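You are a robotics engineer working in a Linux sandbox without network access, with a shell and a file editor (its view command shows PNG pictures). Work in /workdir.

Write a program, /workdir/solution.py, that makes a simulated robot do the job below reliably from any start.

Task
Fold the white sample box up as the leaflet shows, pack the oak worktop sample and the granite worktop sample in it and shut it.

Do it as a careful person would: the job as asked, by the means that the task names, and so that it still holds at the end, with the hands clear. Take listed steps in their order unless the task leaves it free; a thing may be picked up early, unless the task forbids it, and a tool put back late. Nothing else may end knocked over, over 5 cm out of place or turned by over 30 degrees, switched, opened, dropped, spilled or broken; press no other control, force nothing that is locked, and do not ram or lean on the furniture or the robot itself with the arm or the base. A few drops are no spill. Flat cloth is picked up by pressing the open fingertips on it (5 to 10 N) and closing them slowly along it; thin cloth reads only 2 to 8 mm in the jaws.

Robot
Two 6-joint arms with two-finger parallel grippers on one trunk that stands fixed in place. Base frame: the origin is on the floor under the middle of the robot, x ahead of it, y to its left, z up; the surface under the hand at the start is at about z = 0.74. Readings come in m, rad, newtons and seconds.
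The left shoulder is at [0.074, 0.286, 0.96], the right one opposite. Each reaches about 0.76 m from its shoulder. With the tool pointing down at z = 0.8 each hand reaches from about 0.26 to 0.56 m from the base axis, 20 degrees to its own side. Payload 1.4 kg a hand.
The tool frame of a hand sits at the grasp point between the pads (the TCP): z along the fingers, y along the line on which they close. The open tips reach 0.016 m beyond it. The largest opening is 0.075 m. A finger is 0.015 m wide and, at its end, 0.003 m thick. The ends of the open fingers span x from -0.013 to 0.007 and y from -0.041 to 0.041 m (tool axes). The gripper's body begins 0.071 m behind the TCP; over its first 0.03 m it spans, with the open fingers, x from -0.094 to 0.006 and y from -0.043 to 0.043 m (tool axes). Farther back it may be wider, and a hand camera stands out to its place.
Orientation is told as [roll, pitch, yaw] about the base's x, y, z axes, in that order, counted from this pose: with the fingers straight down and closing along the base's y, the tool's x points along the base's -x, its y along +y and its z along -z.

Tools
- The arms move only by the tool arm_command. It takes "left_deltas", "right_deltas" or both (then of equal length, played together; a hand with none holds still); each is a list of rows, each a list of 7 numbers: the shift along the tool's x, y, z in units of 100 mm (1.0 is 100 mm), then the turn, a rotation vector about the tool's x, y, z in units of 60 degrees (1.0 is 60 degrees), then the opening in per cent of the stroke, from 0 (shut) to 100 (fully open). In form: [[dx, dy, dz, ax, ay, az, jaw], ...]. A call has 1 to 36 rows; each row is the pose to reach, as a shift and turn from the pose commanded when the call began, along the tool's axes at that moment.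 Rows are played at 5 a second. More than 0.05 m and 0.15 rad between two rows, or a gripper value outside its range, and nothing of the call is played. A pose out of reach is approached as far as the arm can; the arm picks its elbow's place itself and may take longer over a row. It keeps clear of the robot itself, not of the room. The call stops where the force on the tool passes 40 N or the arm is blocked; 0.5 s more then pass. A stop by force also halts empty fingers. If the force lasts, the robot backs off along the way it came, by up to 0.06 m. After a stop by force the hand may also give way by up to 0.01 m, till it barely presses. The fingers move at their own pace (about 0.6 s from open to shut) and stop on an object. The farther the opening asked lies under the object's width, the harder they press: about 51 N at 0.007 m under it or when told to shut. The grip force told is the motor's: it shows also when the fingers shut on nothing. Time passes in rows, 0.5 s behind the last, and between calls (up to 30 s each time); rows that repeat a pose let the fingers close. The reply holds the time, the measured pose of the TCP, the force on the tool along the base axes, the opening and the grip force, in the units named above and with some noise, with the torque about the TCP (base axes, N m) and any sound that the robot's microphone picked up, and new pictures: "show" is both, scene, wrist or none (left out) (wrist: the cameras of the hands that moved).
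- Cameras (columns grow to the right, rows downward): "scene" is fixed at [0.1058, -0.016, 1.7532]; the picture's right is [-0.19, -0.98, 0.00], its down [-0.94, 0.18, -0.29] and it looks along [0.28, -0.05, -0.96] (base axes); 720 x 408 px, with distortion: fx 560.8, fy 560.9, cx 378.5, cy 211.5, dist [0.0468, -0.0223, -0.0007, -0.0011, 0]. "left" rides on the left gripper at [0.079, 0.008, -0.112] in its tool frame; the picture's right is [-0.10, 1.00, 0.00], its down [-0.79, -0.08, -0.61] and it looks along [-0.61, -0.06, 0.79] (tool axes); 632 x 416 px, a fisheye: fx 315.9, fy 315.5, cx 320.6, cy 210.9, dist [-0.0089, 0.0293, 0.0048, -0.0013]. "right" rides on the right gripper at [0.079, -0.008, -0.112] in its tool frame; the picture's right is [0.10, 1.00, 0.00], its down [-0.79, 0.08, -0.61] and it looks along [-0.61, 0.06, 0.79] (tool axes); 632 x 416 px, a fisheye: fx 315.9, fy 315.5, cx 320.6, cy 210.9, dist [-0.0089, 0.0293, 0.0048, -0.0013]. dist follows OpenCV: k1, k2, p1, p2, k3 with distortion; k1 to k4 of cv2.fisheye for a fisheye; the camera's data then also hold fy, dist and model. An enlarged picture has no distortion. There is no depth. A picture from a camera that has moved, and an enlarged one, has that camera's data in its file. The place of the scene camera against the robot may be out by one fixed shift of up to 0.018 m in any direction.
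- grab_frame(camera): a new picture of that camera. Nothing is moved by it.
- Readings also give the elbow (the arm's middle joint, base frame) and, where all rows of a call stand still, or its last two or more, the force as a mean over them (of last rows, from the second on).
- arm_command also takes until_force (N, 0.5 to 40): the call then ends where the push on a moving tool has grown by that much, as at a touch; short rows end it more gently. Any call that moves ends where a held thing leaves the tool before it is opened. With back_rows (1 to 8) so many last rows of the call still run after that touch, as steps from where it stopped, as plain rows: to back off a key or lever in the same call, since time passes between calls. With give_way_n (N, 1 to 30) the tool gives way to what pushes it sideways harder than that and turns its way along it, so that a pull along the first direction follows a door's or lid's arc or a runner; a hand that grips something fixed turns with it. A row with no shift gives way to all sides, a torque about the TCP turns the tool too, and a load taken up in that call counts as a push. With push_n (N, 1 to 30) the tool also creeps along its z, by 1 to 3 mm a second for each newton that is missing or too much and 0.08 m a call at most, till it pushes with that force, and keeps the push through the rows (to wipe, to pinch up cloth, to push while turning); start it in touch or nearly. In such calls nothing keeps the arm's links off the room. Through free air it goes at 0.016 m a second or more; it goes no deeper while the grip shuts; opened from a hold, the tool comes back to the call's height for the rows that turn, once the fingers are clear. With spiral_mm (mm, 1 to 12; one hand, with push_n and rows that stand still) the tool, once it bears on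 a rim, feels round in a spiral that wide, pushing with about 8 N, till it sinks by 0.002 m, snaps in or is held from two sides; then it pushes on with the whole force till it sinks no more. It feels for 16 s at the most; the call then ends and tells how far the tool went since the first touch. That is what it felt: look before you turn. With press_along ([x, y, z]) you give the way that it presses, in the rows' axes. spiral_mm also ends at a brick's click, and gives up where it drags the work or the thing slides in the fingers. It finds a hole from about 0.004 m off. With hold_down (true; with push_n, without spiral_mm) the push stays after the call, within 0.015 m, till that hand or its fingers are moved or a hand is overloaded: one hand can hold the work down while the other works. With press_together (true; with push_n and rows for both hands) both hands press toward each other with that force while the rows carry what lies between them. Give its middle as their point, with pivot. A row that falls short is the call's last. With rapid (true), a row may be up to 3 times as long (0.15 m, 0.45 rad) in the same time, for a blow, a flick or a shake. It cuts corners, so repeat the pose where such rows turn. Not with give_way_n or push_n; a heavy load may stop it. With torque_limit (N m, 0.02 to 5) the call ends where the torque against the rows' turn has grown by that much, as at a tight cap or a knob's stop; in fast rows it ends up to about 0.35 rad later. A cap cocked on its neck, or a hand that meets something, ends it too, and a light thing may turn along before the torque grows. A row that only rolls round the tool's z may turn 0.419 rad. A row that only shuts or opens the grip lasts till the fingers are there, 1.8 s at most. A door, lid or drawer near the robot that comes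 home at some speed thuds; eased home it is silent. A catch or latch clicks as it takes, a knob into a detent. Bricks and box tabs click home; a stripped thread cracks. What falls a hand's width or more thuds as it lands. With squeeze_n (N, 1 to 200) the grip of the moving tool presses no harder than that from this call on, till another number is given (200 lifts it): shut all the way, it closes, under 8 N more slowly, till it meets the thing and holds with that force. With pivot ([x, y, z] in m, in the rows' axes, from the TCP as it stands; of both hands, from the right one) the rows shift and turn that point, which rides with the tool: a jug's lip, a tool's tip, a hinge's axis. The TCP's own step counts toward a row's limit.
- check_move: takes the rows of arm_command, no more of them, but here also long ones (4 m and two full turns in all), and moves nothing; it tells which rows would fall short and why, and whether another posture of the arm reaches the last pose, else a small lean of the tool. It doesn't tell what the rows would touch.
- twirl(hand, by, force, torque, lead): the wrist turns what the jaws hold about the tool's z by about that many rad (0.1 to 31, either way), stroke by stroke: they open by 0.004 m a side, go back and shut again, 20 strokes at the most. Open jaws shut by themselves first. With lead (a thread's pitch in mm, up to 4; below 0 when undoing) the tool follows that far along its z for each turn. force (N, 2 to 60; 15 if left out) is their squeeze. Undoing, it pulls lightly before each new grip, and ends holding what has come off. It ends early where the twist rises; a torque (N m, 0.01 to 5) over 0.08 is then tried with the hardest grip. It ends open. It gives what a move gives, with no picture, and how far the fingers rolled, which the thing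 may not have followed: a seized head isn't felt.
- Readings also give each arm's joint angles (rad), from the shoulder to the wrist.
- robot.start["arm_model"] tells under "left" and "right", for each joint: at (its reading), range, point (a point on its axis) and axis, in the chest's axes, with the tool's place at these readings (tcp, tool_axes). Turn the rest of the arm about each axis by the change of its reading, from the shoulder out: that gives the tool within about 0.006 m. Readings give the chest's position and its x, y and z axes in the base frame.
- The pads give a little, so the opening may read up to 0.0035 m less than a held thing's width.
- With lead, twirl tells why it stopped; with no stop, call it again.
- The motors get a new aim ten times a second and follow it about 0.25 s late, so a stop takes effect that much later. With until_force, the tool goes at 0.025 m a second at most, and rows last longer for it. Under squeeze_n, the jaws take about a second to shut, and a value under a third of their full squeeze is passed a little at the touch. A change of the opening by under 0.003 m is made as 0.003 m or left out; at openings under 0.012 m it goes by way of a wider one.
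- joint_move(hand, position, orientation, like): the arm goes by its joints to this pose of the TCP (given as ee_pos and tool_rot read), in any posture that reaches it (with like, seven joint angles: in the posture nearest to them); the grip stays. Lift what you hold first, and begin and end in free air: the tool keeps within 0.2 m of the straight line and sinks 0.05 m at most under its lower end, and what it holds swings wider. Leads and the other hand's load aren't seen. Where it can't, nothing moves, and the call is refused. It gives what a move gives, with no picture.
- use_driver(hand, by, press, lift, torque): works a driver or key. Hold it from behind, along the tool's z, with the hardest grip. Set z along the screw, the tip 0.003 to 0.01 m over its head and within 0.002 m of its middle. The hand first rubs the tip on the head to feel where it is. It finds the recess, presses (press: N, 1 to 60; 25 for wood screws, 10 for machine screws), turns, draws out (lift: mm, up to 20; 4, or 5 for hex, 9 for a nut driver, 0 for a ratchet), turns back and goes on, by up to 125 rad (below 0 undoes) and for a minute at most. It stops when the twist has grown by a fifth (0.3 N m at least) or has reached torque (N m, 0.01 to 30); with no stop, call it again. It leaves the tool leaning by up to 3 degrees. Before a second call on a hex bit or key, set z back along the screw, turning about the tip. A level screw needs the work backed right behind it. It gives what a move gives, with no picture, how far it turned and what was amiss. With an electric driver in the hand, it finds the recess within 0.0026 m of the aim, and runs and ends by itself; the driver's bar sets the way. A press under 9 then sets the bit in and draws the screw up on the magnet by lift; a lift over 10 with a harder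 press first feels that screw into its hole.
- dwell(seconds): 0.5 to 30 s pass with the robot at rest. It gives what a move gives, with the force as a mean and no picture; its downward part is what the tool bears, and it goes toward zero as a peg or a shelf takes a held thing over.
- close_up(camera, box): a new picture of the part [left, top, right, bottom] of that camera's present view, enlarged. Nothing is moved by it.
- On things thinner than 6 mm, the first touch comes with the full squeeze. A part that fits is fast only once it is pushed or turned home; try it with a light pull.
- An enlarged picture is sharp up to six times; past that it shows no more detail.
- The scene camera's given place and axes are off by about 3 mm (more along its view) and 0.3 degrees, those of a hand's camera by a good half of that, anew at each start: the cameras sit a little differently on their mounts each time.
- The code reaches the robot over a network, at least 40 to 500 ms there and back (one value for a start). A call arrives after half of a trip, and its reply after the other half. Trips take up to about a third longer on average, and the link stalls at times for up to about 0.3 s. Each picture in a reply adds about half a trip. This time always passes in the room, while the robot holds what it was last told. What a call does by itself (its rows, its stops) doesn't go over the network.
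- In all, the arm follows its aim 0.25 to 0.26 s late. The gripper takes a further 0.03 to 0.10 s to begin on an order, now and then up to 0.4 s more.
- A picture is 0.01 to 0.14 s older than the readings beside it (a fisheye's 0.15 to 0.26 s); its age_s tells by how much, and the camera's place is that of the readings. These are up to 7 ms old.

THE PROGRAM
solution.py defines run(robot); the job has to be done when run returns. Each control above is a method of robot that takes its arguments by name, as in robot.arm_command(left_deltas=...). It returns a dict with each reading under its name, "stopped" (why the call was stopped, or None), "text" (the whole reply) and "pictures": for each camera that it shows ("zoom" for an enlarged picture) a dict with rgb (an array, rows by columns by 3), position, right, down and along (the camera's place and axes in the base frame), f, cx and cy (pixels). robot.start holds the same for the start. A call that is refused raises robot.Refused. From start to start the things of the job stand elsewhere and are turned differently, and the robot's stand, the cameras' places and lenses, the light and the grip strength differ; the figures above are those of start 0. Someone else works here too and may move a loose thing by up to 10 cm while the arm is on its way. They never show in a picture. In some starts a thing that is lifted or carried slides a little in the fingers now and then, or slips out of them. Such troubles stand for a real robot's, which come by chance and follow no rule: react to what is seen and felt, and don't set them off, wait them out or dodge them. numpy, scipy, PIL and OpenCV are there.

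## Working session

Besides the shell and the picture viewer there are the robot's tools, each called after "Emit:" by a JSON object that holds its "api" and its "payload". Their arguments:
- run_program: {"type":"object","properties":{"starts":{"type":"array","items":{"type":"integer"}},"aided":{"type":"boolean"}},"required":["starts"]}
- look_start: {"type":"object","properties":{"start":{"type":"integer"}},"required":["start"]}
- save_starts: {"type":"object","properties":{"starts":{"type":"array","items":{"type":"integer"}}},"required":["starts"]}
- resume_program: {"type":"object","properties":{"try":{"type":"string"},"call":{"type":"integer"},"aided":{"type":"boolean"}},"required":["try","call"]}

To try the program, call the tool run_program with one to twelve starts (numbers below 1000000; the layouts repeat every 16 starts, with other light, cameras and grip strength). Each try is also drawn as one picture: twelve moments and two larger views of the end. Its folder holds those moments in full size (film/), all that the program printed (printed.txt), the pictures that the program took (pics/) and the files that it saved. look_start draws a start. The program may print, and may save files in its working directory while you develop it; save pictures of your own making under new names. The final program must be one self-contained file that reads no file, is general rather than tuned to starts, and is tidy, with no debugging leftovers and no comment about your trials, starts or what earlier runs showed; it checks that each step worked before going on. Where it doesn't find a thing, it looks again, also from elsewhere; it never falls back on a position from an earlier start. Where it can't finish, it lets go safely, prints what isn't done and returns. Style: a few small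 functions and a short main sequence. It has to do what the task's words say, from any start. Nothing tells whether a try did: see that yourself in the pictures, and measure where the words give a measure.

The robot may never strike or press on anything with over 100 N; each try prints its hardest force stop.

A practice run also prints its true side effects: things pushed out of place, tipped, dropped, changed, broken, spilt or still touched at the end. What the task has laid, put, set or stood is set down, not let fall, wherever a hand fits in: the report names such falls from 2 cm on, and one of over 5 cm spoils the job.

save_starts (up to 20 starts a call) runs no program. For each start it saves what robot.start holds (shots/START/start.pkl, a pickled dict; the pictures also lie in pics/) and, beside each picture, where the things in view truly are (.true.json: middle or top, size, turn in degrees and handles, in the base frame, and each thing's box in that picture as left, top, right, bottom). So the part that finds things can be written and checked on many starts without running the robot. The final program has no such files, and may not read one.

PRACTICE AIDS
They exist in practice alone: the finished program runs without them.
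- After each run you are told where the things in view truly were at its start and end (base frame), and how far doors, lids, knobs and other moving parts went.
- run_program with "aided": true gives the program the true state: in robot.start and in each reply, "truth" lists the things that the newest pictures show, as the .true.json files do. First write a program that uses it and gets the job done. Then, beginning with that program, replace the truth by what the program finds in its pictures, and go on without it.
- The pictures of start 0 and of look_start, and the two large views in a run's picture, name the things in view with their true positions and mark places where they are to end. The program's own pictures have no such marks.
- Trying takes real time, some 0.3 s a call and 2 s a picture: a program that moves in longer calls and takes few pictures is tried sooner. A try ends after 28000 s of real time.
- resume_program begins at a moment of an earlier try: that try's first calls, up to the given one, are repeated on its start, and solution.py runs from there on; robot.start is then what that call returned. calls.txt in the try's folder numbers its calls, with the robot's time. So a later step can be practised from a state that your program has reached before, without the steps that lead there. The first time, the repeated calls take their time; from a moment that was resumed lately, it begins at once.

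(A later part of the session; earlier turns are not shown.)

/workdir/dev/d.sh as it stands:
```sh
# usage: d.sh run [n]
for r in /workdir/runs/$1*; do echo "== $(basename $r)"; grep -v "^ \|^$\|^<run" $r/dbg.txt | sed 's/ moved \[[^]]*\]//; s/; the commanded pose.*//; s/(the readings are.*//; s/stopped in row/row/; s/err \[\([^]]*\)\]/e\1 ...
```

```bash
cd /workdir; ls runs | tail -20; wc -l src/*.py; sh dev/d.sh 168_start156 90 200
```

```text
167_start102
167_start104
167_start106
167_start108
167_start109
167_start110
167_start111
167_start112
167_start113
167_start114
168_start108
168_start115
168_start116
168_start117
168_start118
168_start119
168_start120
168_start124
168_start140
168_start156
  155 src/a_base.py
  143 src/b_box.py
  279 src/c_see.py
  236 src/d_arm.py
  159 src/e_plan.py
  106 src/f_find.py
   89 src/g_watch.py
   98 src/h_touch.py
  326 src/i_fold.py
  136 src/j_lid.py
  216 src/k_samples.py
  223 src/z_main.py
 2166 total
== 168_start156
[488] plan hold right ((0, 215, 3), 15, 0, 0) 1.96
[490] align hold r [ 1.1 0.2 -0.6] [ 0.5 -0.1 -1. 0.5 0. -0.1] e-15.5 2.5 1.2
[491] hold r [ -5.6 218.2 0. ] aim [ -0. 215. 3.] F [-1.1 -0.5 16.3] o 0.0
[492] peek e-15.5 2.5 1.2 
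[494] align roll_front l [-1.8 -3.6 -0.1] [-0.1 -0.2 0.4 0.3 0. 0. ] e-17.3 -1.1 1.1
[495] roll_front l [ -5.2 -86. 15.3] aim [ -0. -82.7 23.6] F [-1. -1.2 4.4] o 47.2
[496] peek e-17.3 -1.1 1.1 inner=90.6 top=30.6 front=67.3 nfe=90.0 ffe=88.9 ns=90.0 fs=89.8
[497] roll_front l [ -4.4 -80.1 34. ] aim [ 0. -78. 24.4] F [ 0.1 -8.6 14.3] o 35.9
[498] peek e-17.3 -0.1 1.1 inner=125.9 top=-2.7 front=82.3 nfe=96.5 ffe=95.9 ns=92.1 fs=92.0
[499] roll_front l [ -5.1 -80.5 18.9] aim [ 0. -78. 24.4] F [-2.1 -6.6 4.6] o 23.0
[500] peek e-17.3 -0.1 1.1 inner=113.7 front=90.5 top=48.7 nfe=91.3 ffe=90.9 ns=90.6 fs=89.4
[501] roll_front l [ -4.5 -78.8 17.8] aim [ 0. -78. 24.4] F [ 2.2 -1.1 0. ] o 13.7
[502] peek e-17.3 -0.1 1.1 inner=119.9 top=53.2 nfe=90.1
[503] drive_tabs l [ -4.3 -76.3 17.9] aim [ 0. -73.5 23. ] F [ 2.4 2.2 -1.1] o 8.2
[504] peek e-17.3 -0.1 1.1 inner=121.6 top=57.7 lid=1.1 back=-1.4
[505] drive_tabs l [ -7.6 -76.3 11.2] aim [ 0. -73.5 11. ] F [-0.9 -0.7 27.1] o 8.2
[506] peek e-17.3 -0.1 1.1 inner=120.2 top=59.2
[507] drive_tabs l [ -8.5 -72. 29.2] aim [-10.2 -76.1 27.2] F [-0.1 -0.1 2.3] o 17.2
[508] peek e-17.3 -0.1 1.1 inner=111.9 front=89.4 top=56.7
[509] drive_tabs l [ -4.4 -75.7 19.6] aim [ 0. -73.5 23. ] F [ 0.8 0.6 -2. ] o 9.0
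[510] peek e-17.3 -0.1 1.1 front=90.5 inner=119.4 lid=3.1 top=60.0
[511] drive_tabs l [ -7.8 -75.5 0.3] aim [ 0. -73.5 11. ] F [ 0.9 0.5 20.8] o 9.0
[512] peek e-17.3 -0.1 1.1 inner=117.4 lid=0.5 top=62.2 back=-0.7
[513] drive_tabs l [ -8.6 -71.3 20.1] aim [-10.4 -75.2 16.4] F [0. 0.1 2.6] o 17.2
[514] peek e-17.3 -0.1 1.1 inner=112.5 top=56.9
[515] drive_tabs l [ -3.8 -75.4 21. ] aim [ 0. -73.5 23. ] F [-0.4 1.2 -2.2] o 9.0
[516] peek e-17.3 0.9 1.1 inner=119.2 lid=8.6 top=60.3 back=-5.3
[517] drive_tabs l [ -6.3 -76.2 0.2] aim [ 0. -73.5 11. ] F [ 0.9 1.6 22.5] o 8.6
[518] peek e-17.3 -0.1 1.1 lid=0.0 back=-0.0
[519] drive_tabs l [ -7.3 -74.2 20.1] aim [ -9. -76. 16.2] F [0.9 0.6 4.2] o 16.8
[520] peek e-17.3 -0.1 1.1 inner=114.8 top=58.5
[521] drive_tabs l [-49.2 -81.7 34.9] aim [ -6.3 -73.2 54. ] F [-5.7 4.7 0.4] o 12.1
[522] peek e -5.3 -14.1 -25.9 inner=122.0 top=56.2 lid=7.6 back=-5.0
[523] drive_tabs l [-54.3 -84.3 20.2] aim [ -6.3 -73.2 54. ] F [-6.1 3.9 8.1] o 12.5
[524] peek e -4.3 -15.1 -25.9 inner=119.6 top=59.9 lid=-0.0 back=0.0
[525] lift_off l [-65.1 -69.6 92. ] aim [-54.7 -81.2 106.1] F [-2.4 6.4 -9.3] o 8.6
[526] peek e 7.7 -11.1 -28.9 lid=14.4 flap=5.7 back=-11.7
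[527] lift_off r [ 20.9 198. 90.6] aim [ 22.2 199.5 92.3] F [ 0.3 -0.2 -2. ] o 0.0
[528] peek e 2.7 -26.1 -32.9 inner=118.7 top=60.9 lid=3.0 flap=1.1 back=-1.3
[534] see front=51/52 top=87/25* inner=-1/73* e-17.9 2.4 0.7 0.88
[537] see top=86/25* inner=22/73* e-16.9 3.6 1.1 0.93 0.88
[537] plan slide_box left ('near side', (-122, 30), (1, 0), 0, 1) 1.96
[539] align take l [-2.8 -1.1 0. ] [ 0.5 0.6 -0.6 -0. 0. -0. ] e-19.8 2.6 1.1
[545] see top=88/25* inner=26/73* fs=91/87* e-15.7 4.8 1.6 0.86 0.88
[545] plan roll_front left (0, -1) 1.96
[546] plan hold right ((0, 215, 3), 15, 0, 0) 1.96
[548] align hold r [-0.2 -1.5 -0.4] [ 0.1 -0.3 -1.2 0.7 -0. -0.1] e-15.9 3.3 1.2
[549] hold r [ -5.8 217.8 -0.2] aim [ -0. 215. 3.] F [ 0.5 -0.1 15.4] o 0.0
[550] peek e-15.9 3.3 1.2 
[552] align roll_front l [-0.7 -3.6 -0.2] [ 0.4 -0.2 -0.2 0.2 -0. -0.1] e-16.6 -0.3 0.9
[553] roll_front l [ -4.6 -85.9 16.5] aim [ 0. -82.7 23.6] F [-0.8 -2.2 2.7] o 47.2
[554] peek e-16.6 -0.3 0.9 inner=85.2 top=34.2 front=67.2 ffe=89.2 fs=88.8
[555] STOP row 9 (left hand): the held thing left the tool
[556] roll_front l [ -5. -79.8 16. ] aim [ 0. -78. 24.4] F [-1.6 -3.7 3.7] o 30.8
[557] peek e-16.6 -1.3 0.9 inner=105.8 front=87.2 top=42.6
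[558] roll_front l [ -4.7 -81.5 15.6] aim [ 0. -78. 24.4] F [-1.5 -7. 3.6] o 23.0
[559] peek e-16.6 -1.3 0.9 inner=112.2 front=90.5 top=52.1
[560] roll_front l [ -4.3 -77.3 15.5] aim [ 0. -78. 24.4] F [2.6 0.2 0.6] o 14.4
[561] peek e-16.6 0.7 0.9 inner=118.9 top=53.5
[562] drive_tabs l [ -4.7 -75.3 17.4] aim [ 0. -73.5 23. ] F [-3. -1.2 -1. ] o 8.6
[563] peek e-16.6 1.7 0.9 inner=120.7 lid=2.5 top=58.7 back=-2.3
[564] drive_tabs l [ -8.2 -76.3 8.2] aim [ 0. -73.5 11. ] F [ 0.4 1.3 26.2] o 8.6
[565] peek e-16.6 1.7 0.9 inner=119.1 lid=0.5 top=60.4 back=-0.7
[566] drive_tabs l [ -8.1 -72.2 27. ] aim [-10.7 -76.1 24.3] F [-0.7 0.6 2.6] o 16.8
[567] peek e-16.6 1.7 0.9 inner=112.6 top=56.8
[568] drive_tabs l [ -4.1 -75.3 18.8] aim [ 0. -73.5 23. ] F [-1.2 0.2 -1.1] o 9.0
[569] peek e-16.6 1.7 0.9 inner=119.6 lid=3.2 top=59.9 back=-1.8
[570] drive_tabs l [ -7.6 -74.5 -0.3] aim [ 0. -73.5 11. ] F [ 0.1 1.4 23.9] o 9.0
[571] peek e-16.6 1.7 0.9 inner=117.8 lid=0.6 top=61.7 back=-0.7
[572] drive_tabs l [ -9.1 -74.2 19.4] aim [-10.2 -74.3 15.7] F [ 0.9 -1.3 4.6] o 17.2
[573] peek e-16.6 1.7 0.9 inner=116.0 top=60.0
[574] drive_tabs l [ -4.5 -74.9 18. ] aim [ 0. -73.5 23. ] F [ 0.1 1.3 -3.3] o 9.0
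[575] peek e-16.6 1.7 0.9 inner=119.5 lid=7.5 back=-5.3
[576] drive_tabs l [ -7. -75.5 0.2] aim [ 0. -73.5 11. ] F [ 1.7 2. 22.4] o 8.6
[577] peek e-16.6 1.7 0.9 lid=0.5 back=-0.7
[578] drive_tabs l [ -7.2 -72.1 19.6] aim [ -9.6 -75.3 16.2] F [0.7 0.5 3.2] o 16.8
[579] peek e-16.6 1.7 0.9 inner=113.6 top=57.5
[580] drive_tabs l [-45.4 -76.3 35.8] aim [ -7. -72.5 54. ] F [-6.1 4.4 0. ] o 12.1
[581] peek e-7.6 -7.3 -25.1 top=54.4 inner=122.3 lid=4.3 back=-3.0
[582] drive_tabs l [-49.3 -78. 26.8] aim [ -7. -72.5 54. ] F [-1. 6.9 12.6] o 12.1
[583] peek e-6.6 -7.3 -25.1 top=58.1 inner=121.0 lid=1.9
[584] lift_off l [-61.1 -64.9 95.6] aim [-50. -75.2 112.8] F [ -1.5 5.5 -11.4] o 9.0
[585] peek e 5.4 -6.3 -28.1 lid=15.9 flap=4.5 back=-12.3
[586] lift_off r [ 16.5 199. 90.1] aim [ 17.7 199.2 91.4] F [-3.1 -0. -0.9] o 0.0
[587] peek e 0.4 -20.3 -33.1 top=60.5 inner=119.0 lid=2.5 back=-1.4 flap=1.1
[593] see front=53/52 top=34/25* inner=64/73* e-19.8 5.3 1.2 0.92
[596] see top=35/25* inner=76/73 e-16. 7.1 1.5 0.96 0.83
[596] !! END could not roll the front wall over and lock it
[596] ['fold_box', 'fold_front', 'ensure']
[596] real 1635
```

```bash
cd /workdir; cat src/i_fold.py
```

```text
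# ------------------------------------------------------------------- folding

# A panel that is levered up: its length, how far it is bent, the least angle that it
# must spring back to, and places along its hinge where the hand may stand.
Crease = namedtuple('Crease', 'length goal least stands')
CREASES = {'side': Crease(50, 155, 44, (0, -25, 25, -50, 50)), 'wing': Crease(42, 170, 86, (213, 200, 226)),
           'flap': Crease(43, 108, 48, (0, -7, 7))}
STROKE_LEAN, STROKE_PRESS = 35, -22 * UP
SAFE_PRESS = -20 * UP       # a call that ends in a harder press counts as blocked
# For a flat panel: the lean that dips the outer finger to the table, and pushes inwards to try in turn.
FLAT_DIP, FLAT_PUSHES = -3.5, (4, 5.5, 3)
LOW = 12                    # below this angle a finger may not get under a panel


def stroke_path(crease, start):
    """One stroke that levers a panel up between the fingers, one of which stands on its parent.

    Returns how far inside the hinge that finger stands, whether the stroke gets
    to the goal, and rows of the fold's angle, the hand's lean and the opening.
    """
    length, goal = crease[:2]
    inset, leans = min(52, 70 - 4 * (start < 6) - length * cos(start)), np.linspace(0, STROKE_LEAN, 8)
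    reach = (length * sin(start) + 1.5 + inset * sin(leans)) / length
    last, square = reach[-1] > 1.15, STROKE_LEAN + 90
    angles = np.minimum(goal, leans + np.degrees(np.arcsin(np.minimum(reach, 1))))
    end = goal if last else angles[-1]
    if last:
        angles = np.linspace(start, min(goal, square), 8)
    path = [(angle, lean, min(OPEN, inset * cos(lean) + length * cos(angle - lean) + 1.5))
            for angle, lean in zip(angles, leans)]
    for angle in np.linspace(angles[-1], end, int((end - angles[-1]) / 7) + 2)[1:]:
        radius = inset * sin(STROKE_LEAN)
        x, z = inset + radius * cos(angle) + 1.4 * sin(angle), radius * sin(angle) - 1.4 * cos(angle) - 1.4
        path.append((angle, np.degrees(np.arctan2(z, x)), np.hypot(x, z)) if angle > square else path[-1])
    return inset, last, path


def stroke_goal(box, name, inset, stand, skew, flip, lean, opening):
    """The pose of a stroke, given by the fingertip that stands inside the hinge."""
    panel = PANELS[name]
    outward = box.way(*panel.outward, 0)
    hinge = np.cross(outward, UP)
    R = about(hinge, lean) @ about(outward, skew) @ frame(-UP, flip * hinge)
    foot = np.array(panel.outward) * (panel.hinge - inset) + np.abs(panel.outward[::-1]) * stand
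    return Goal(box.at(*foot, 3), R, tip=finger(R, -outward, opening + 2) + (leading(R, -UP) - TIP) * [1, 0, 0])


def plan_stroke(rig, name, start):
    """Choose how to do a stroke: with the table under the inner finger and its edge not in the outer one's way."""
    crease, outward = CREASES[name.split()[-1]], rig.box.way(*PANELS[name].outward, 0)
    inset, _, path = stroke_path(crease, start)
    clouds = [obstacles(rig, {name: angle}) for angle in (start, path[3][0], path[7][0], path[-1][0])]
    tried = rig.low_strokes[name] if start < LOW else ()

    def options():
        for stand, skew, flip in itertools.product(crease.stands, (0, -10, 10, -20, 20, -30, 30), (1, -1)):
            pose = functools.partial(stroke_goal, rig.box, name, inset, stand, skew, flip)
            first = pose(FLAT_DIP * (start < 6), OPEN)
            inner = (first.point[0] - rig.table_edge) / MM
            if inner < 25 or start < 6 and 0 < inner + (inset + crease.length) * outward[0] < 21:
                continue
            pressed = [goal.but(push=STROKE_PRESS) for goal in (first, *(pose(*path[k][1:]) for k in (3, 7, -1)))]
            free = first.up(0.065), pose(STROKE_LEAN, OPEN).up(0.03), pose(STROKE_LEAN / 2, OPEN).up(0.065)
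            stations = [(goal, clouds[0]) for goal in free] + list(zip(pressed, clouds))
            cost = abs(skew) / 60 + abs(stand - crease.stands[0]) / 400
            cost += sum(0.2 * (flip == old[3]) + 0.1 * (stand == old[1]) for old in tried)
            for arm in rig.arms:
                weakness = max(0, 22 - arm.strength(pressed[2])) / 10
                yield Option(arm, (inset, stand, skew, flip), cost + weakness, stations)

    return choose(options())


def lever(rig, name):
    """Fold a panel on by one stroke.

    A flat panel is first lifted by friction on its edge, and so is a low one at every other try. Too little
    push lets the edge slip and too much drags the box, so the push and the stance are varied from try to try.
    """
    crease, angle, tried = CREASES[name.split()[-1]], rig.box.angles[name], rig.low_strokes[name]
    start = 0 if angle < (6 if len(tried) % 2 else LOW) else angle
    inset, last, path = stroke_path(crease, start)
    arm, choice = plan_stroke(rig, name, start)[:2]
    flat, outward = start < 6, rig.box.way(*PANELS[name].outward, 0)
    press, inward, pinch = STROKE_PRESS, -2 * outward, 0 if last else 8
    opening = min(OPEN, inset + crease.length * cos(start) + 1.5)

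    def pose(lean, gap):
        return stroke_goal(rig.box, name, *choice, lean, gap)

    if flat:
        inward, pinch = -outward * (FLAT_PUSHES[len(tried) % 3] - outward[0]), 22
    if start < LOW:
        tried.append(choice)
    park(arm.other)
    travel(arm, pose(FLAT_DIP * flat, OPEN).up(0.065).but(jaw=OPEN))
    align(arm)
    arm.move(*touch_down(pose(FLAT_DIP * flat, OPEN), 13), Goal(push=SAFE_PRESS if flat else press, rows=3))
    goals = [pose(lean, gap).but(jaw=gap - pinch, push=press + inward * (1 + (bent > 110)))
             for bent, lean, gap in ((start, 0, opening), *path[1:])]
    if flat:
        arm.move(pose(FLAT_DIP, opening).but(push=press + inward, rows=2), goals[0].but(R=None, rows=6),
                 goals[0].but(rows=8), Goal(push=SAFE_PRESS), squeeze_n=10)
        goals = [goal.but(rows=rows) for goal, rows in zip(goals, (1, 4, 4, 4, 2, 2, 2, 2))]
    free = pose(STROKE_LEAN, OPEN).but(jaw=OPEN)
    arm.move(*goals, Goal(push=press + inward, rows=6 if last else 3 - flat),
             pose(*path[7][1:]).but(jaw=path[7][2], push=press, rows=3 - flat), free.but(push=0.6 * press, rows=4),
             Goal(push=0.3 * press, rows=2), Goal(rows=2), free.up(0.03), pose(STROKE_LEAN / 2, OPEN).up(0.065),
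             squeeze_n=24 if last else 11 if flat else 9)


def hold_lid(rig, busy=None, steady=False):
    hold(rig.lid_arm, [(0, 215, 3), (-30, 215, 3), (0, 190, 3)], 20, 1, busy=busy, steady=steady)


def side_goal(box, name, stand, lean, skew, spin, angle, force=0, gap=0):
    """The pose in which the shut fingertips push a side over from outside, or wait a gap short of it."""
    sign = PANELS[name].outward[0]
    edge, axes = box.folded({name: angle}).on(name, 136.5 * sign, stand, -CARD / 2 - gap)
    outward, upright = box.way(sign, 0, 0), max(angle, 90)
    R = about(np.cross(UP, outward), lean) @ about(outward, skew) @ frame(-UP, box.way(0, spin, 0))
    return Goal(edge - 9 * MM * (outward * cos(upright) + UP * sin(upright)), R, 0,
                force * unit(axes[:, 2] - 0.3 * UP * (angle > 120)), 2, leading(R, -outward))


def press_side(rig, name):
    """Push a side over and press it down hard, as its ears resist, so that it springs back to upright."""
    arm, start = rig.front_arm, rig.box.angles[name]
    force, clouds = 26 if start < 80 else 28, [obstacles(rig, {name: angle}) for angle in (start, 150)]

    def options():
        for choice in itertools.product((0, -20, -40), (0, 15, -15), (0, 15, -15, 30, -30), (1, -1)):
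            first, last = side_goal(rig.box, name, *choice, start, 0, 12), side_goal(rig.box, name, *choice, 152, force)
            cost = max(0, 32 - arm.strength(last)) / 10 + np.abs(choice[:3]) @ (0.004, 0.01, 0.01)
            yield Option(arm, choice, cost, [(first.up(0.05), clouds[0]), (first, clouds[0]), (last, clouds[1])])

    def pose(*state):
        return side_goal(rig.box, name, *option.choice, *state)

    option = choose(options())
    park(arm)
    hold_lid(rig, sweep(option))
    travel(arm, pose(start, 0, 12).up(0.05))
    align(arm, steady=True)
    over = [pose(angle, np.interp(angle, (start, 140), (0.5, 6))) for angle in np.linspace(start, 140, 8)]
    arm.move(pose(start, 0, 12), Goal(), *over, over[-1])
    arm.move(pose(152, force).but(rows=6), pose(152, force).but(rows=11), over[-1].but(rows=4),
             *(pose(angle) for angle in (125, 110, 95, 85)), pose(85, 0, 10).up(0.05))
    lift_off(arm.other)


def fold_ear(rig, name, goal=160):
    """Swing an ear well in, so that it springs back to square, while the other hand holds the box."""
    side, (_, end) = PANELS[name].parent, PANELS[name].outward
    across, start, rest = PANELS[side].outward[0], rig.box.angles[name], 0.6 * (goal - 15)
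    arm, skews = rig.front_arm if end < 0 else rig.lid_arm, (0, -6, 6, -15, 15, -30, 30)
    spot = (134, 120.5) if name == 'far back ear' else (130 * across, 117.3 * end)

    def cost(skew, flip):
        """The fingers' broad heel had best point away from the hinge, or else be tilted up off the side."""
        lean = skew * across * end
        if flip * across * end > 0:
            return 0.3 + abs(lean - 6) / 60 + max(0, -lean / 6)
        return abs(lean) / 60 + (end > 0) * max(0, lean / 15)

    def options():
        for lead in (0, 15, 30, 45):
            shapes = [rig.box.folded({side: 89, name: angle}) for angle in (*np.linspace(start + lead, goal, 6), rest)]
            for option in grip_options(arm, shapes, name, [spot], (-across, 0), skews, cost):
                yield option._replace(choice=(lead, option.choice), cost=option.cost + lead / 40)

    option = choose(options())
    lead, choice = option.choice
    park(arm)
    if end < 0:
        hold_lid(rig, sweep(option))
    else:
        hold(arm.other, [(0, -73, 52), (-45, -73, 52), (45, -73, 52)], 14, -1, (35, 25, 45), sweep(option))
    pose = take(option._replace(choice=choice), {side: 89, name: start + lead}, min(OPEN, 40 + 0.8 * lead))
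    there = [pose({side: 89, name: angle}).but(push=-1.5 * UP) for angle in np.linspace(start + lead, goal, 12)[1:]]
    back = [pose({side: 89, name: angle}) for angle in np.linspace(goal, rest, 5)[1:]]
    arm.move(*there, there[-1].but(rows=4))
    arm.move(*back, *letting_go(back[-1], 27))
    lift_off(arm.other)


def front_folds(front, top, inner, *_):
    return {'front': front, 'top': top, 'inner': inner}


CURLED, SPRUNG = front_folds(45, 47, 0), front_folds(52, 45, 66)
# The three folds of the front wall, and the forces along the wall and across it that crease them.
FRONT_PATH = ((14, 10, 6, 0, 1), (20, 25, 8, 0.3, 4), (26, 50, 8, 0, 5), (26, 75, 8, 0, 4), (22, 102, 8, 0, 2),
              (40, 84, 6, 2, 2), (60, 66, 3, 3.5, 2), (84, 50, 0, 4.5, 3), (65, 52, 0, 2, 1), (46, 54, 0, 0, 0))


def reach_under_front(option):
    """Get one finger under the flat front edge while the other hand tips the box up by its side.

    The finger first feels for the table and then stays just clear of it, where it would jam.
    """
    arm, rig = option.arm, option.arm.rig
    R = grip_goal(rig.box.folded(front_folds(0, 36, 0)), *option.choice).R
    park(arm.other)
    travel(arm, Goal(rig.box.at(0, -196, 50), R, 36, tip=finger(R, -UP, 40)))
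    align(arm)
    spots = [(-127, y) for y in (10, 30, 50)]
    side = take(choose(grip_options(arm.other, [rig.box], 'near side', spots, (1, 0)), body(arm)), {}, 38, True)({})
    arm.other.move(side.up(0.032).but(push=0.6 * UP, rows=4))
    touch = Goal(rig.box.at(0, -196, 6), push=-2 * UP)
    arm.move(Goal(rig.box.at(0, -196, 14)), Goal(), touch.but(rows=4), touch)
    clear = (arm.pose(arm.aim.tip)[0][2] - TABLE) / MM + 3
    arm.move(Goal(rig.box.at(0, -196, clear), rows=2), Goal(), Goal(rig.box.at(0, -166, clear + 2), rows=4), Goal())
    arm.other.move(side.but(rows=4), *letting_go(side))


def crease_front(rig):
    """Grip the front's end and bend its top fold and its foot, so that it stays half curled."""
    arm, box = rig.front_arm, rig.box
    shapes = [box.folded(front_folds(*FRONT_PATH[k])) for k in (0, 2, 4, 7, 9)]
    option = choose(grip_options(arm, shapes, 'inner', [(0, -175)], (0, 1), (0, -12, 12, -25, 25)))

    def pose(front, top, inner, along, across):
        shape = rig.box.folded(front_folds(front, top, inner))
        goal, fold = grip_goal(shape, *option.choice), shape.on('inner', 0, -132.3)[0]
        push = shape.way(0, sin(front), cos(front)) * along + shape.way(0, cos(front), -sin(front)) * across
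        return goal.but(point=fold, tip=goal.R.T @ (fold - goal.point), push=push, rows=2)

    if box.on('inner', 0, -181)[0][2] < TABLE + 0.02:
        reach_under_front(option)
        hold_lid(rig, sweep(option), steady=True)
        first = grip_goal(rig.box.folded(front_folds(*FRONT_PATH[0])), *option.choice)
        arm.move(first.but(jaw=0, push=1.5 * UP, rows=4), Goal(push=1.5 * UP, rows=2))
        if arm.opening() < 1:
            raise Setback('the fingers missed the card')
    else:
        hold_lid(rig, sweep(option))
        take(option, {}, 45)
    path = [pose(*row) for row in FRONT_PATH]
    arm.move(*path[1:3], path[2], *path[3:5], path[4])
    arm.move(*path[5:8], path[7].but(rows=4), *path[8:], *letting_go(path[-1].but(push=None), 34))
    lift_off(arm.other)


# The three folds as the front is rolled over, and the force inwards and upwards.
ROLL_PATH = ((78, 86, 6, 1, -4.5), (84, 98, 8, 2, -6.5), (89, 110, 9, 2.5, -7.5),
             (90, 119, 12, 3, -7.5), (90, 120, 22, 3, -7), (90, 120, 31, 3, -7),
             (90, 102, 54, 3, -6), (90, 82, 80, 3, -5), (90, 66, 105, 3, -4))


def roll_path(box):
    """Rows of the outer fingertip's place, the span to the inner one and the force, for rolling the front over."""
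    def tips(*folds):
        shape = box.folded(front_folds(*folds))
        return shape.on('front', 0, -99.5, -1.5)[0], *shape.on('inner', 0, -162.3, -1.5)

    outer, inner, _ = tips(*ROLL_PATH[0])
    span, now = inner - outer, [box.angles[name] for name in ('front', 'top', 'inner')]
    path = [(tips(*now)[1] - span + box.way(0, *shift) * MM, span, None) for shift in ((-25, 45), (-22, 0))]
    for *folds, force in ((*now, 0), (60, 64, 2, 1.2), (72, 75, 4, 3)):
        _, inner, R = tips(*folds)
        path.append((inner - span, span, force * R[:, 2]))
    for row in ROLL_PATH:
        outer, inner, _ = tips(*row)
        path.append((outer, inner - outer, box.way(0, *row[3:])))
    return path


def roll_front(rig):
    """Raise the curled front between the open fingers, close them so that it rolls over the ears, and lock it."""
    arm, points = rig.front_arm, obstacles(rig, front_folds(90, 90, 90))

    def poses(skew, flip):
        for point, span, push in roll_path(rig.box):
            way, opening = unit(span), np.linalg.norm(span) / MM
            across = rig.box.way(1, 0, 0)
            R = about(way, skew) @ frame(np.cross(way, across) * rig.box.lid_side, flip * across)
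            yield Goal(point, R, opening, push, 2, finger(R, -way, opening))

    option = choose(Option(arm, choice, abs(choice[0]) / 60, [(goal, points) for goal in poses(*choice)])
                    for choice in itertools.product((0, -12, 12, -25, 25), (1, -1)))
    park(arm)
    hold_lid(rig, sweep(option))
    travel(arm, next(poses(*option.choice)))
    align(arm)
    path = list(poses(*option.choice))
    for part in (path[1:6], path[6:9], path[9:11], path[11:]):
        arm.move(*part, part[-1])
    rig.box = rig.box.folded(LOCKED)
    drive_tabs(arm, option.choice[1])


def wall_pinch(box, flip):
    return Goal(box.at(0, -73.5, 23), frame(-UP, box.way(flip, 0, 0)), tip=TIP)


def drive_tabs(arm, flip):
    """Pinch the double wall lightly and slide down it, which drags the tabs into their slots; then seat it."""
    rig, pinch = arm.rig, wall_pinch(arm.rig.box, flip)
    across = max((about(UP, turn) @ pinch.R for turn in (50, -50)), key=lambda R: joint_room(arm.posture(pinch.tcp, R)))
    for jaw in (6.7, 7.6, 5.6):
        down = pinch.up(-0.012).but(push=-26 * UP)
        arm.move(pinch.but(rows=2), Goal(jaw=jaw), Goal(push=-2 * UP, rows=4))
        arm.move(down.but(rows=8), down, pressing=True)
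        crest = Goal(np.r_[arm.pose(TIP)[0][:2], TABLE + 0.054] + rig.box.way(0, 3 * MM, 0), tip=TIP)
        arm.move(arm.relax(), Goal(jaw=17), Goal(rows=2))
        if rig.clicked:
            break
    arm.move(Goal(jaw=24), crest.up(0.015), Goal(R=across, jaw=0), *touch_down(crest, 13))
    arm.move(Goal(push=-29 * UP, rows=8), Goal(push=-29 * UP, rows=4), pressing=True)
    lift_off(arm)
    lift_off(arm.other)


def lock_front(rig):
    """Lock a front wall that stands rolled over with its tabs short of their slots."""
    arm, points = rig.front_arm, obstacles(rig)
    option = choose(Option(arm, flip, 0, [(wall_pinch(rig.box, flip).up(height), points) for height in (0.06, 0)])
                    for flip in (1, -1))
    park(arm)
    hold_lid(rig, sweep(option))
    travel(arm, wall_pinch(rig.box, option.choice).up(0.06).but(jaw=36))
    align(arm)
    drive_tabs(arm, option.choice)
```

```bash
cd /workdir; for s in 108 124 115 116; do echo == $s; grep -n -E "roll_front|drive_tabs|peek|sound|click|STOP" runs/168_start$s/dbg.txt | sed -n 1,45p | cut -c1-170 | grep -A1 -E "roll_front [lr] |drive_tabs" | grep -v '^--' | cut -d: -f2- | head -24; done
```

```text
== 108
[274]  align roll_front l [-1.7 -3.3  0.1] [-0.1 -0.4 -0.8  0.1 -0.2  0.2] err [-17.7  -0.9] 1.3
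[275]    roll_front l [ -2.8 -85.7  21. ] aim [  0.  -82.7  23.6] F [-0.1 -1.9  4.6] o 46.5
[276]    peek  err [-17.7  -0.9] 1.3 top=76.7 front=90.6 inner=6.2 nfe=92.5
[277]    roll_front l [ -3.6 -78.9  21.4] aim [  0.  -78.   24.4] F [-2.1 -4.8  6.4] o 30.0
[278]    peek  err [-17.7  -0.9] 1.3 top=98.2 inner=40.7 ns=90.3 fs=90.5
[279]    roll_front l [ -3.4 -79.1  21.5] aim [  0.  -78.   24.4] F [-3.1 -7.9  6.4] o 24.2
[280]    peek  err [-17.7  -0.9] 1.3 inner=58.0
[281]    roll_front l [ -2.7 -76.8  22.4] aim [  0.  -78.   24.4] F [ 2.4 -0.9  2. ] o 16.7
[282]    peek  err [-17.7  -0.9] 1.3 inner=88.4 top=77.5
[283]    drive_tabs l [ -3.3 -75.4  22.6] aim [ -0.  -73.5  23. ] F [-0.2  0.   1.2] o 8.5
[284]    peek  err [-17.7   0.1] 1.3 inner=110.2 top=69.9 lid=1.5 nfe=89.6 ns=88.3 back=-2.0 fs=88.3
[285]    drive_tabs l [ -8.4 -75.9  14.1] aim [ -0.  -73.5  11. ] F [-0.7  0.5 28.8] o 8.5
[286]    peek  err [-17.7   0.1] 1.3 
[287]    drive_tabs l [-10.7 -76.1  33.4] aim [-10.9 -75.7  30.2] F [-1.5 -1.   1.9] o 16.7
[288]    peek  err [-17.7   0.1] 1.3 inner=108.5
[289]    drive_tabs l [ -1.6 -76.4  20.4] aim [ -0.  -73.5  23. ] F [-3.7 -1.8 -0.8] o 9.1
[290]    peek  err [-17.7   0.1] 1.3 inner=109.9
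[291]    drive_tabs l [ -5.3 -75.4  -0.9] aim [ -0.  -73.5  11. ] F [ 2.   2.2 20.6] o 9.1
[292]    peek  err [-17.7   0.1] 1.3 inner=96.8 top=83.7
[293]    drive_tabs l [ -6.5 -76.   18.9] aim [ -8.1 -75.3  15.1] F [2.6 0.1 5.1] o 16.9
[294]    peek  err [-17.7   0.1] 1.3 
[295]    drive_tabs l [ -7.9 -74.4  51.4] aim [ -5.3 -72.4  54. ] F [-2. -0.  8.] o 0.0
[296]    peek  err [-17.7   0.1] 1.3 
[297]    drive_tabs l [-12.2 -74.4  47.2] aim [ -5.3 -72.4  54. ] F [ 0.9  2.  21.2] o 0.0
== 124
[268]  align roll_front l [-2.1 -1.5  0.1] [ 0.  -0.3 -0.9  0.2 -0.2 -0. ] err [-18.9   0.9] 0.8
[269]    roll_front l [ -4.2 -85.   20.4] aim [  0.  -82.7  23.6] F [-1.  -0.9  4.3] o 47.2
[270]    peek  err [-18.9   0.9] 0.8 top=79.4 front=86.5 inner=6.0 nfe=89.3
[271]    roll_front l [ -3.7 -77.1  24.6] aim [  0.  -78.   24.4] F [-3.2 -6.3  6.9] o 30.6
[272]    peek  err [-18.9   0.9] 0.8 top=98.3 inner=33.6 front=90.6 nfe=92.1 ns=90.4 fs=90.5
[273]    roll_front l [ -3.3 -78.8  24.7] aim [  0.  -78.   24.4] F [-2.1 -7.   6.9] o 22.8
[274]    peek  err [-18.9   0.9] 0.8 inner=57.8
[275]    roll_front l [ -2.9 -75.   25.3] aim [  0.  -78.   24.4] F [ 3.1 -2.5  4.5] o 16.8
[276]    peek  err [-18.9   0.9] 0.8 top=83.4 inner=79.1 nfe=90.4 fs=89.4
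[277]    drive_tabs l [ -3.  -73.   25.9] aim [  0.  -73.5  23. ] F [1.3 0.1 4.2] o 11.2
[278]    peek  err [-18.9   0.9] 0.8 top=70.3 inner=102.8
[279]    drive_tabs l [ -8.9 -73.5  16.3] aim [  0.  -73.5  11. ] F [ 0.9 -0.8 30.3] o 11.0
[280]    peek  err [-18.9   0.9] 0.8 
[281]    drive_tabs l [ -6.7 -70.6  40.7] aim [-11.3 -73.6  32.4] F [-1.8 -2.1  4.3] o 16.8
[282]    peek  err [-18.9   0.9] 0.8 top=73.8 inner=90.2 front=88.5
[283]    drive_tabs l [ -3.  -72.6  26.4] aim [  0.  -73.5  23. ] F [-1.4 -1.4  1.5] o 11.2
[284]    peek  err [-18.9   0.9] 0.8 top=70.0 inner=103.8 front=90.1
[285]    drive_tabs l [ -7.8 -75.7  15.3] aim [  0.  -73.5  11. ] F [ 1.5  0.8 29.6] o 10.0
[286]    peek  err [-18.9   0.9] 0.8 inner=107.2
[287]    drive_tabs l [ -8.  -75.7  34.6] aim [-10.4 -75.7  31.4] F [-1.1  0.9  2.4] o 16.6
[288]    peek  err [-18.9   0.9] 0.8 
[289]    drive_tabs l [ -0.8 -74.   22. ] aim [  0.  -73.5  23. ] F [4.  1.5 0.1] o 8.6
[290]    peek  err [-18.9   0.9] 0.8 top=73.3 lid=1.4 back=-1.6
[291]    drive_tabs l [ -5.4 -74.6  13.7] aim [  0.  -73.5  11. ] F [ 0.2  0.4 28.9] o 8.6
== 115
[248]  align roll_front r [-4.   1.3  0. ] [-0.   0.4 -0.9  0.  -0.5 -0. ] err [-8.  -0.7] -0.4
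[249]    roll_front r [ -5.1 -84.6  19.5] aim [  0.  -82.7  23.6] F [-1.  -1.5  4.2] o 46.7
[250]    peek  err [-8.  -0.7] -0.4 top=85.7 front=83.2 inner=6.2 nfe=89.0 ffe=91.1
[251]    roll_front r [ -4.6 -74.5  22.3] aim [ -0.  -78.   24.4] F [-3.  -4.8  7.4] o 30.6
[252]    peek  err [-8.  -0.7] -0.4 top=98.2 inner=37.8 front=90.6 nfe=91.7 ns=90.4 fs=90.3
[253]    roll_front r [ -5.  -75.7  22.4] aim [ -0.  -78.   24.4] F [-3.1 -6.1  6.3] o 24.1
[254]    peek  err [-8.  -0.7] -0.4 inner=57.9
[255]    roll_front r [ -4.4 -72.6  22.5] aim [ -0.  -78.   24.4] F [ 2.7 -1.5  3.4] o 17.0
[256]    peek  err [-9.  -0.7] -0.4 inner=84.0 top=80.3
[257]    drive_tabs r [ -3.2 -73.2  23.7] aim [ -0.  -73.5  23. ] F [1.5 0.7 1.7] o 8.7
[258]    peek  err [-9.  -0.7] -0.4 inner=110.0 top=70.0 lid=1.9 nfe=89.6 ns=88.4 back=-2.5 fs=88.3
[259]    drive_tabs r [ -7.8 -73.6  15.5] aim [ -0.  -73.5  11. ] F [-1.2 -0.  29. ] o 8.9
[260]    peek  err [-9.  -0.7] -0.4 inner=100.2 top=80.3
[261]    drive_tabs r [-10.9 -73.6  34.7] aim [-10.4 -73.6  31.6] F [-1.4 -0.6  1.9] o 16.9
[262]    peek  err [-9.  -0.7] -0.4 inner=99.0
[263]    drive_tabs r [-10.1 -73.3  51.4] aim [ -7.8 -70.6  54. ] F [-1.1  0.7  8.7] o 0.0
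[264]    peek  err [-9.  -0.7] -0.4 
[265]    drive_tabs r [-13.1 -72.1  47.5] aim [ -7.8 -70.6  54. ] F [-0.9  0.6 23. ] o 0.0
[266]    peek  err [-9.  -0.7] -0.4 top=90.2 inner=89.0
== 116
[254]  align roll_front r [2.1 2.6 0.3] [-0.   0.8 -2.1 -0.1 -0.3 -0.1] err [-9.9 -2.9] -1.0
[255]    roll_front r [ -4.  -83.7  20.6] aim [  0.  -82.7  23.6] F [ 1.  -2.7  3.9] o 46.6
[256]    peek  err [-9.9 -2.9] -1.0 top=80.2 front=89.3 inner=6.5 nfe=93.1 fs=87.5
[258]    roll_front r [ -4.5 -77.3  23.5] aim [ -0.  -78.   24.4] F [-3.9 -5.2  7.7] o 30.6
[259]    peek  err [-9.9 -1.9] -1.0 top=98.2 inner=37.2 front=90.6 nfe=91.9 ns=90.6 fs=90.6
[261]    roll_front r [ -4.7 -78.6  23.3] aim [ -0.  -78.   24.4] F [-0.8 -7.2  8.6] o 23.5
[262]    peek  err [-9.9 -1.9] -1.0 inner=58.8
[263]    roll_front r [ -3.7 -76.3  24.1] aim [ -0.  -78.   24.4] F [ 2.8 -1.8  4.8] o 15.6
[264]    peek  err [-9.9 -1.9] -1.0 top=76.5 inner=90.1
[265]    drive_tabs r [ -3.4 -75.4  24. ] aim [  0.  -73.5  23. ] F [ 0.8 -0.5  4.6] o 8.8
[266]    peek  err [-9.9 -1.9] -1.0 inner=110.4 top=69.7 lid=1.4 nfe=89.6 ns=88.3 back=-1.8 fs=88.3
[267]    drive_tabs r [ -8.5 -76.8  14.6] aim [  0.  -73.5  11. ] F [ 0.9 -1.  31.3] o 8.8
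[268]    peek  err [-9.9 -1.9] -1.0 inner=107.5 top=72.7
[269]    drive_tabs r [-10.  -73.8  29.3] aim [-11.  -76.4  30.7] F [0.6 0.6 1.6] o 16.7
[270]    peek  err [-9.9 -1.9] -1.0 inner=102.9 top=76.0
[271]    drive_tabs r [ -2.4 -74.8  19.5] aim [  0.  -73.5  23. ] F [-1.8 -1.9 -0.8] o 9.2
[272]    peek  err [-9.9 -1.9] -1.0 top=77.4
[273]    drive_tabs r [ -5.6 -77.   10.9] aim [  0.  -73.5  11. ] F [ 1.6  0.4 28.5] o 8.8
[274]    peek  err [-9.9 -1.9] -1.0 inner=100.0 top=80.5
[275]    drive_tabs r [ -7.1 -75.1  25.9] aim [ -8.3 -76.8  26.9] F [ 0.6 -0.   1.9] o 16.7
[276]    peek  err [-9.9 -1.9] -1.0 
[277]    drive_tabs r [ -7.1 -74.   52. ] aim [ -5.6 -74.   54. ] F [-0.3  1.2  9.1] o 0.0
[278]    peek  err [-9.9 -1.9] -1.0 
[279]    drive_tabs r [-10.6 -74.7  47.2] aim [ -5.6 -74.   54. ] F [-0.2  0.1 22.7] o 0.0
```

```bash
cd /workdir; cat src/b_box.py | sed -n 1,143p; cat dev/h2.py; ls runs/168_start156
```

```text
# ------------------------------------------------------------------- the box

CARD = 2.8
Panel = namedtuple('Panel', 'parent hinge outward outline')


def rectangle(x0, x1, y0, y1):
    return [(x0, y0), (x1, y0), (x1, y1), (x0, y1)]


def symmetric(half):
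    return half + [(-x, y) for x, y in half[::-1]]


def blank():
    """The panels as they lie flat, parents first."""
    inner = [(31, -181), (34, -184), (63, -184), (66, -181), (81.5, -181), (83.5, -132.3)]
    panels = {
        'floor': Panel(None, 0, (0, 0), rectangle(-86.4, 86.4, -76.5, 76.7)),
        'front': Panel('floor', 76.5, (0, -1), rectangle(-88.5, 88.5, -125.5, -76.5)),
        'top': Panel('front', 125.5, (0, -1), rectangle(-83.5, 83.5, -132.3, -125.5)),
        'inner': Panel('top', 132.3, (0, -1), symmetric(inner)),
        'back': Panel('floor', 76.7, (0, 1), rectangle(-87.5, 87.5, 76.7, 125.7)),
        'lid': Panel('back', 125.7, (0, 1), rectangle(-83, 83, 125.7, 268.7)),
        'flap': Panel('lid', 268.7, (0, 1), symmetric([(78, 268.7), (78, 271.5), (66, 312)]))}
    front_ear = [(90, -73.3), (90, -134), (124, -134), (134.5, -114), (134.5, -73.3)]
    back_ear = [(90, 73.3), (134.5, 73.3), (134.5, 112), (124, 131), (90, 131)]
    wing = [(82.1, 133.5), (90, 134.5), (100, 141), (110, 154), (124, 178), (124, 249), (82.1, 264)]
    for where, s in (('near', -1), ('far', 1)):
        side = where + ' side'
        for name, parent, hinge, outward, outline in (
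                (side, 'floor', 86.4, (s, 0), rectangle(86.4, 136.5, -74.5, 74.5)),
                (where + ' front ear', side, 73.3, (0, -1), front_ear),
                (where + ' back ear', side, 73.3, (0, 1), back_ear),
                (where + ' wing', 'lid', 82.1, (s, 0), wing)):
            panels[name] = Panel(parent, hinge, outward, [(s * x, y) for x, y in outline])
    return panels


PANELS = blank()
NAMES = list(PANELS)
# The folds that are held square once the front wall is rolled over.
LOCKED = dict.fromkeys(('front', 'top', 'inner', 'near side', 'far side', 'near front ear', 'far front ear'), 89.6)
SHUT = {'back': 88, 'lid': 95, 'flap': 85}
WINGS = 'near wing', 'far wing'


def panel_map():
    """Half-millimetre raster of the flat blank that holds each panel's number."""
    raster = np.full((1200, 600), -1, np.int16)
    for k, panel in enumerate(PANELS.values()):
        cv2.fillPoly(raster, [np.int32(np.round((np.array(panel.outline) + (150, 250)) * 2))], k)
    return raster


PANEL_MAP = panel_map()


def panel_at(flat):
    column = np.clip(flat[..., 0] * 2000 + 300.5, 0, 599).astype(int)
    return PANEL_MAP[np.clip(flat[..., 1] * 2000 + 500.5, 0, 1199).astype(int), column]


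def rim_points(step=5):
    """Points round every panel: its number, place, outward normal and whether it is a cut edge."""
    found = []
    for k, (name, panel) in enumerate(PANELS.items()):
        outline = np.c_[panel.outline, np.zeros(len(panel.outline))]
        joined = [i for i, n in enumerate(NAMES) if n == panel.parent or PANELS[n].parent == name]
        sense = np.sign(cv2.contourArea(np.float32(panel.outline), True))
        for a, b in zip(outline, np.roll(outline, -1, 0)):
            normal, count = sense * np.cross(unit(b - a), UP), int(np.linalg.norm(b - a) / step)
            for i in range(count):
                point = (a + (b - a) * (i + 0.5) / count) * MM
                found.append((k, point, normal, panel_at(point + 2 * MM * normal) not in joined))
    return [np.array(column) for column in zip(*found)]


RIM_PANEL, RIM, RIM_NORMAL, RIM_CUT = rim_points()
GRID = np.array([(x, y, 0) for x in range(-120, 121, 20) for y in range(-170, 311, 20)]) * MM
SURFACE = np.vstack([RIM[::2], GRID[panel_at(GRID) >= 0]])
SURFACE_PANEL = np.r_[RIM_PANEL[::2], panel_at(GRID)[panel_at(GRID) >= 0]]


class Box:
    """Where the box lies and how far each panel is folded.

    With the lid to the robot's right the axes are left-handed, so that one
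    description of the moves serves for both ways round.
    """

    def __init__(self, x, y, yaw, angles=None):
        self.place = np.array([x, y, yaw], float)
        self.angles = dict.fromkeys(NAMES, 0.0) if angles is None else dict(angles)
        self.lid_side = 1 if cos(yaw) > 0 else -1
        self.centre = np.array([x, y, TABLE])
        self.axes = about(UP, yaw) * [self.lid_side, 1, 1]

    def folded(self, angles):
        return Box(*self.place, {**self.angles, **angles})

    def shifted(self, change):
        return Box(*(self.place + change), self.angles)

    def way(self, x, y, z):
        return self.axes @ [x, y, z]

    def at(self, x, y, z):
        return self.centre + self.way(x, y, z) * MM

    def frames(self):
        """For each panel, the turn and shift from the flat blank to where it is now."""
        outward = np.array([(*panel.outward, 0) for panel in PANELS.values()], float)
        turns = rotation(np.cross(outward, UP) * np.radians([self.angles[n] for n in NAMES])[:, None])
        R, p = [self.axes], [self.at(0, 0, CARD / 2)]
        for name, u, turn in list(zip(NAMES, outward, turns))[1:]:
            parent, hinge = NAMES.index(PANELS[name].parent), u * PANELS[name].hinge * MM
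            p.append(p[parent] + R[parent] @ (hinge - turn @ hinge))
            R.append(R[parent] @ turn)
        return np.array(R), np.array(p)

    def on(self, name, x, y, z=0):
        """A point of a panel, given as on the flat blank, and the panel's axes."""
        R, p = (part[NAMES.index(name)] for part in self.frames())
        return p + R @ [x, y, z] * MM, R

    def carry(self, panels, points):
        R, p = self.frames()
        return np.einsum('nij,nj->ni', R[panels], points) + p[panels]

    def surface(self):
        return self.carry(SURFACE_PANEL, SURFACE)

    def depths(self, eye, targets):
        """Where each panel cuts each sight line, as a share of the way to the target."""
        R, p = self.frames()
        start = np.einsum('kji,kj->ki', R, eye - p)[:, None]
        ray = (targets - eye) @ R
        share = -start[..., 2] / (ray[..., 2] + 1e-12)
        hit = panel_at(start + share[..., None] * ray) == np.arange(len(NAMES))[:, None]
        return np.where(hit & (share > 0), share, np.inf)


ASSIST=False;WATCH=('roll_front','lock_front')
calls.txt
dbg.txt
film
film.png
log.pkl
pics
printed.txt
solution.py
views.pkl
```

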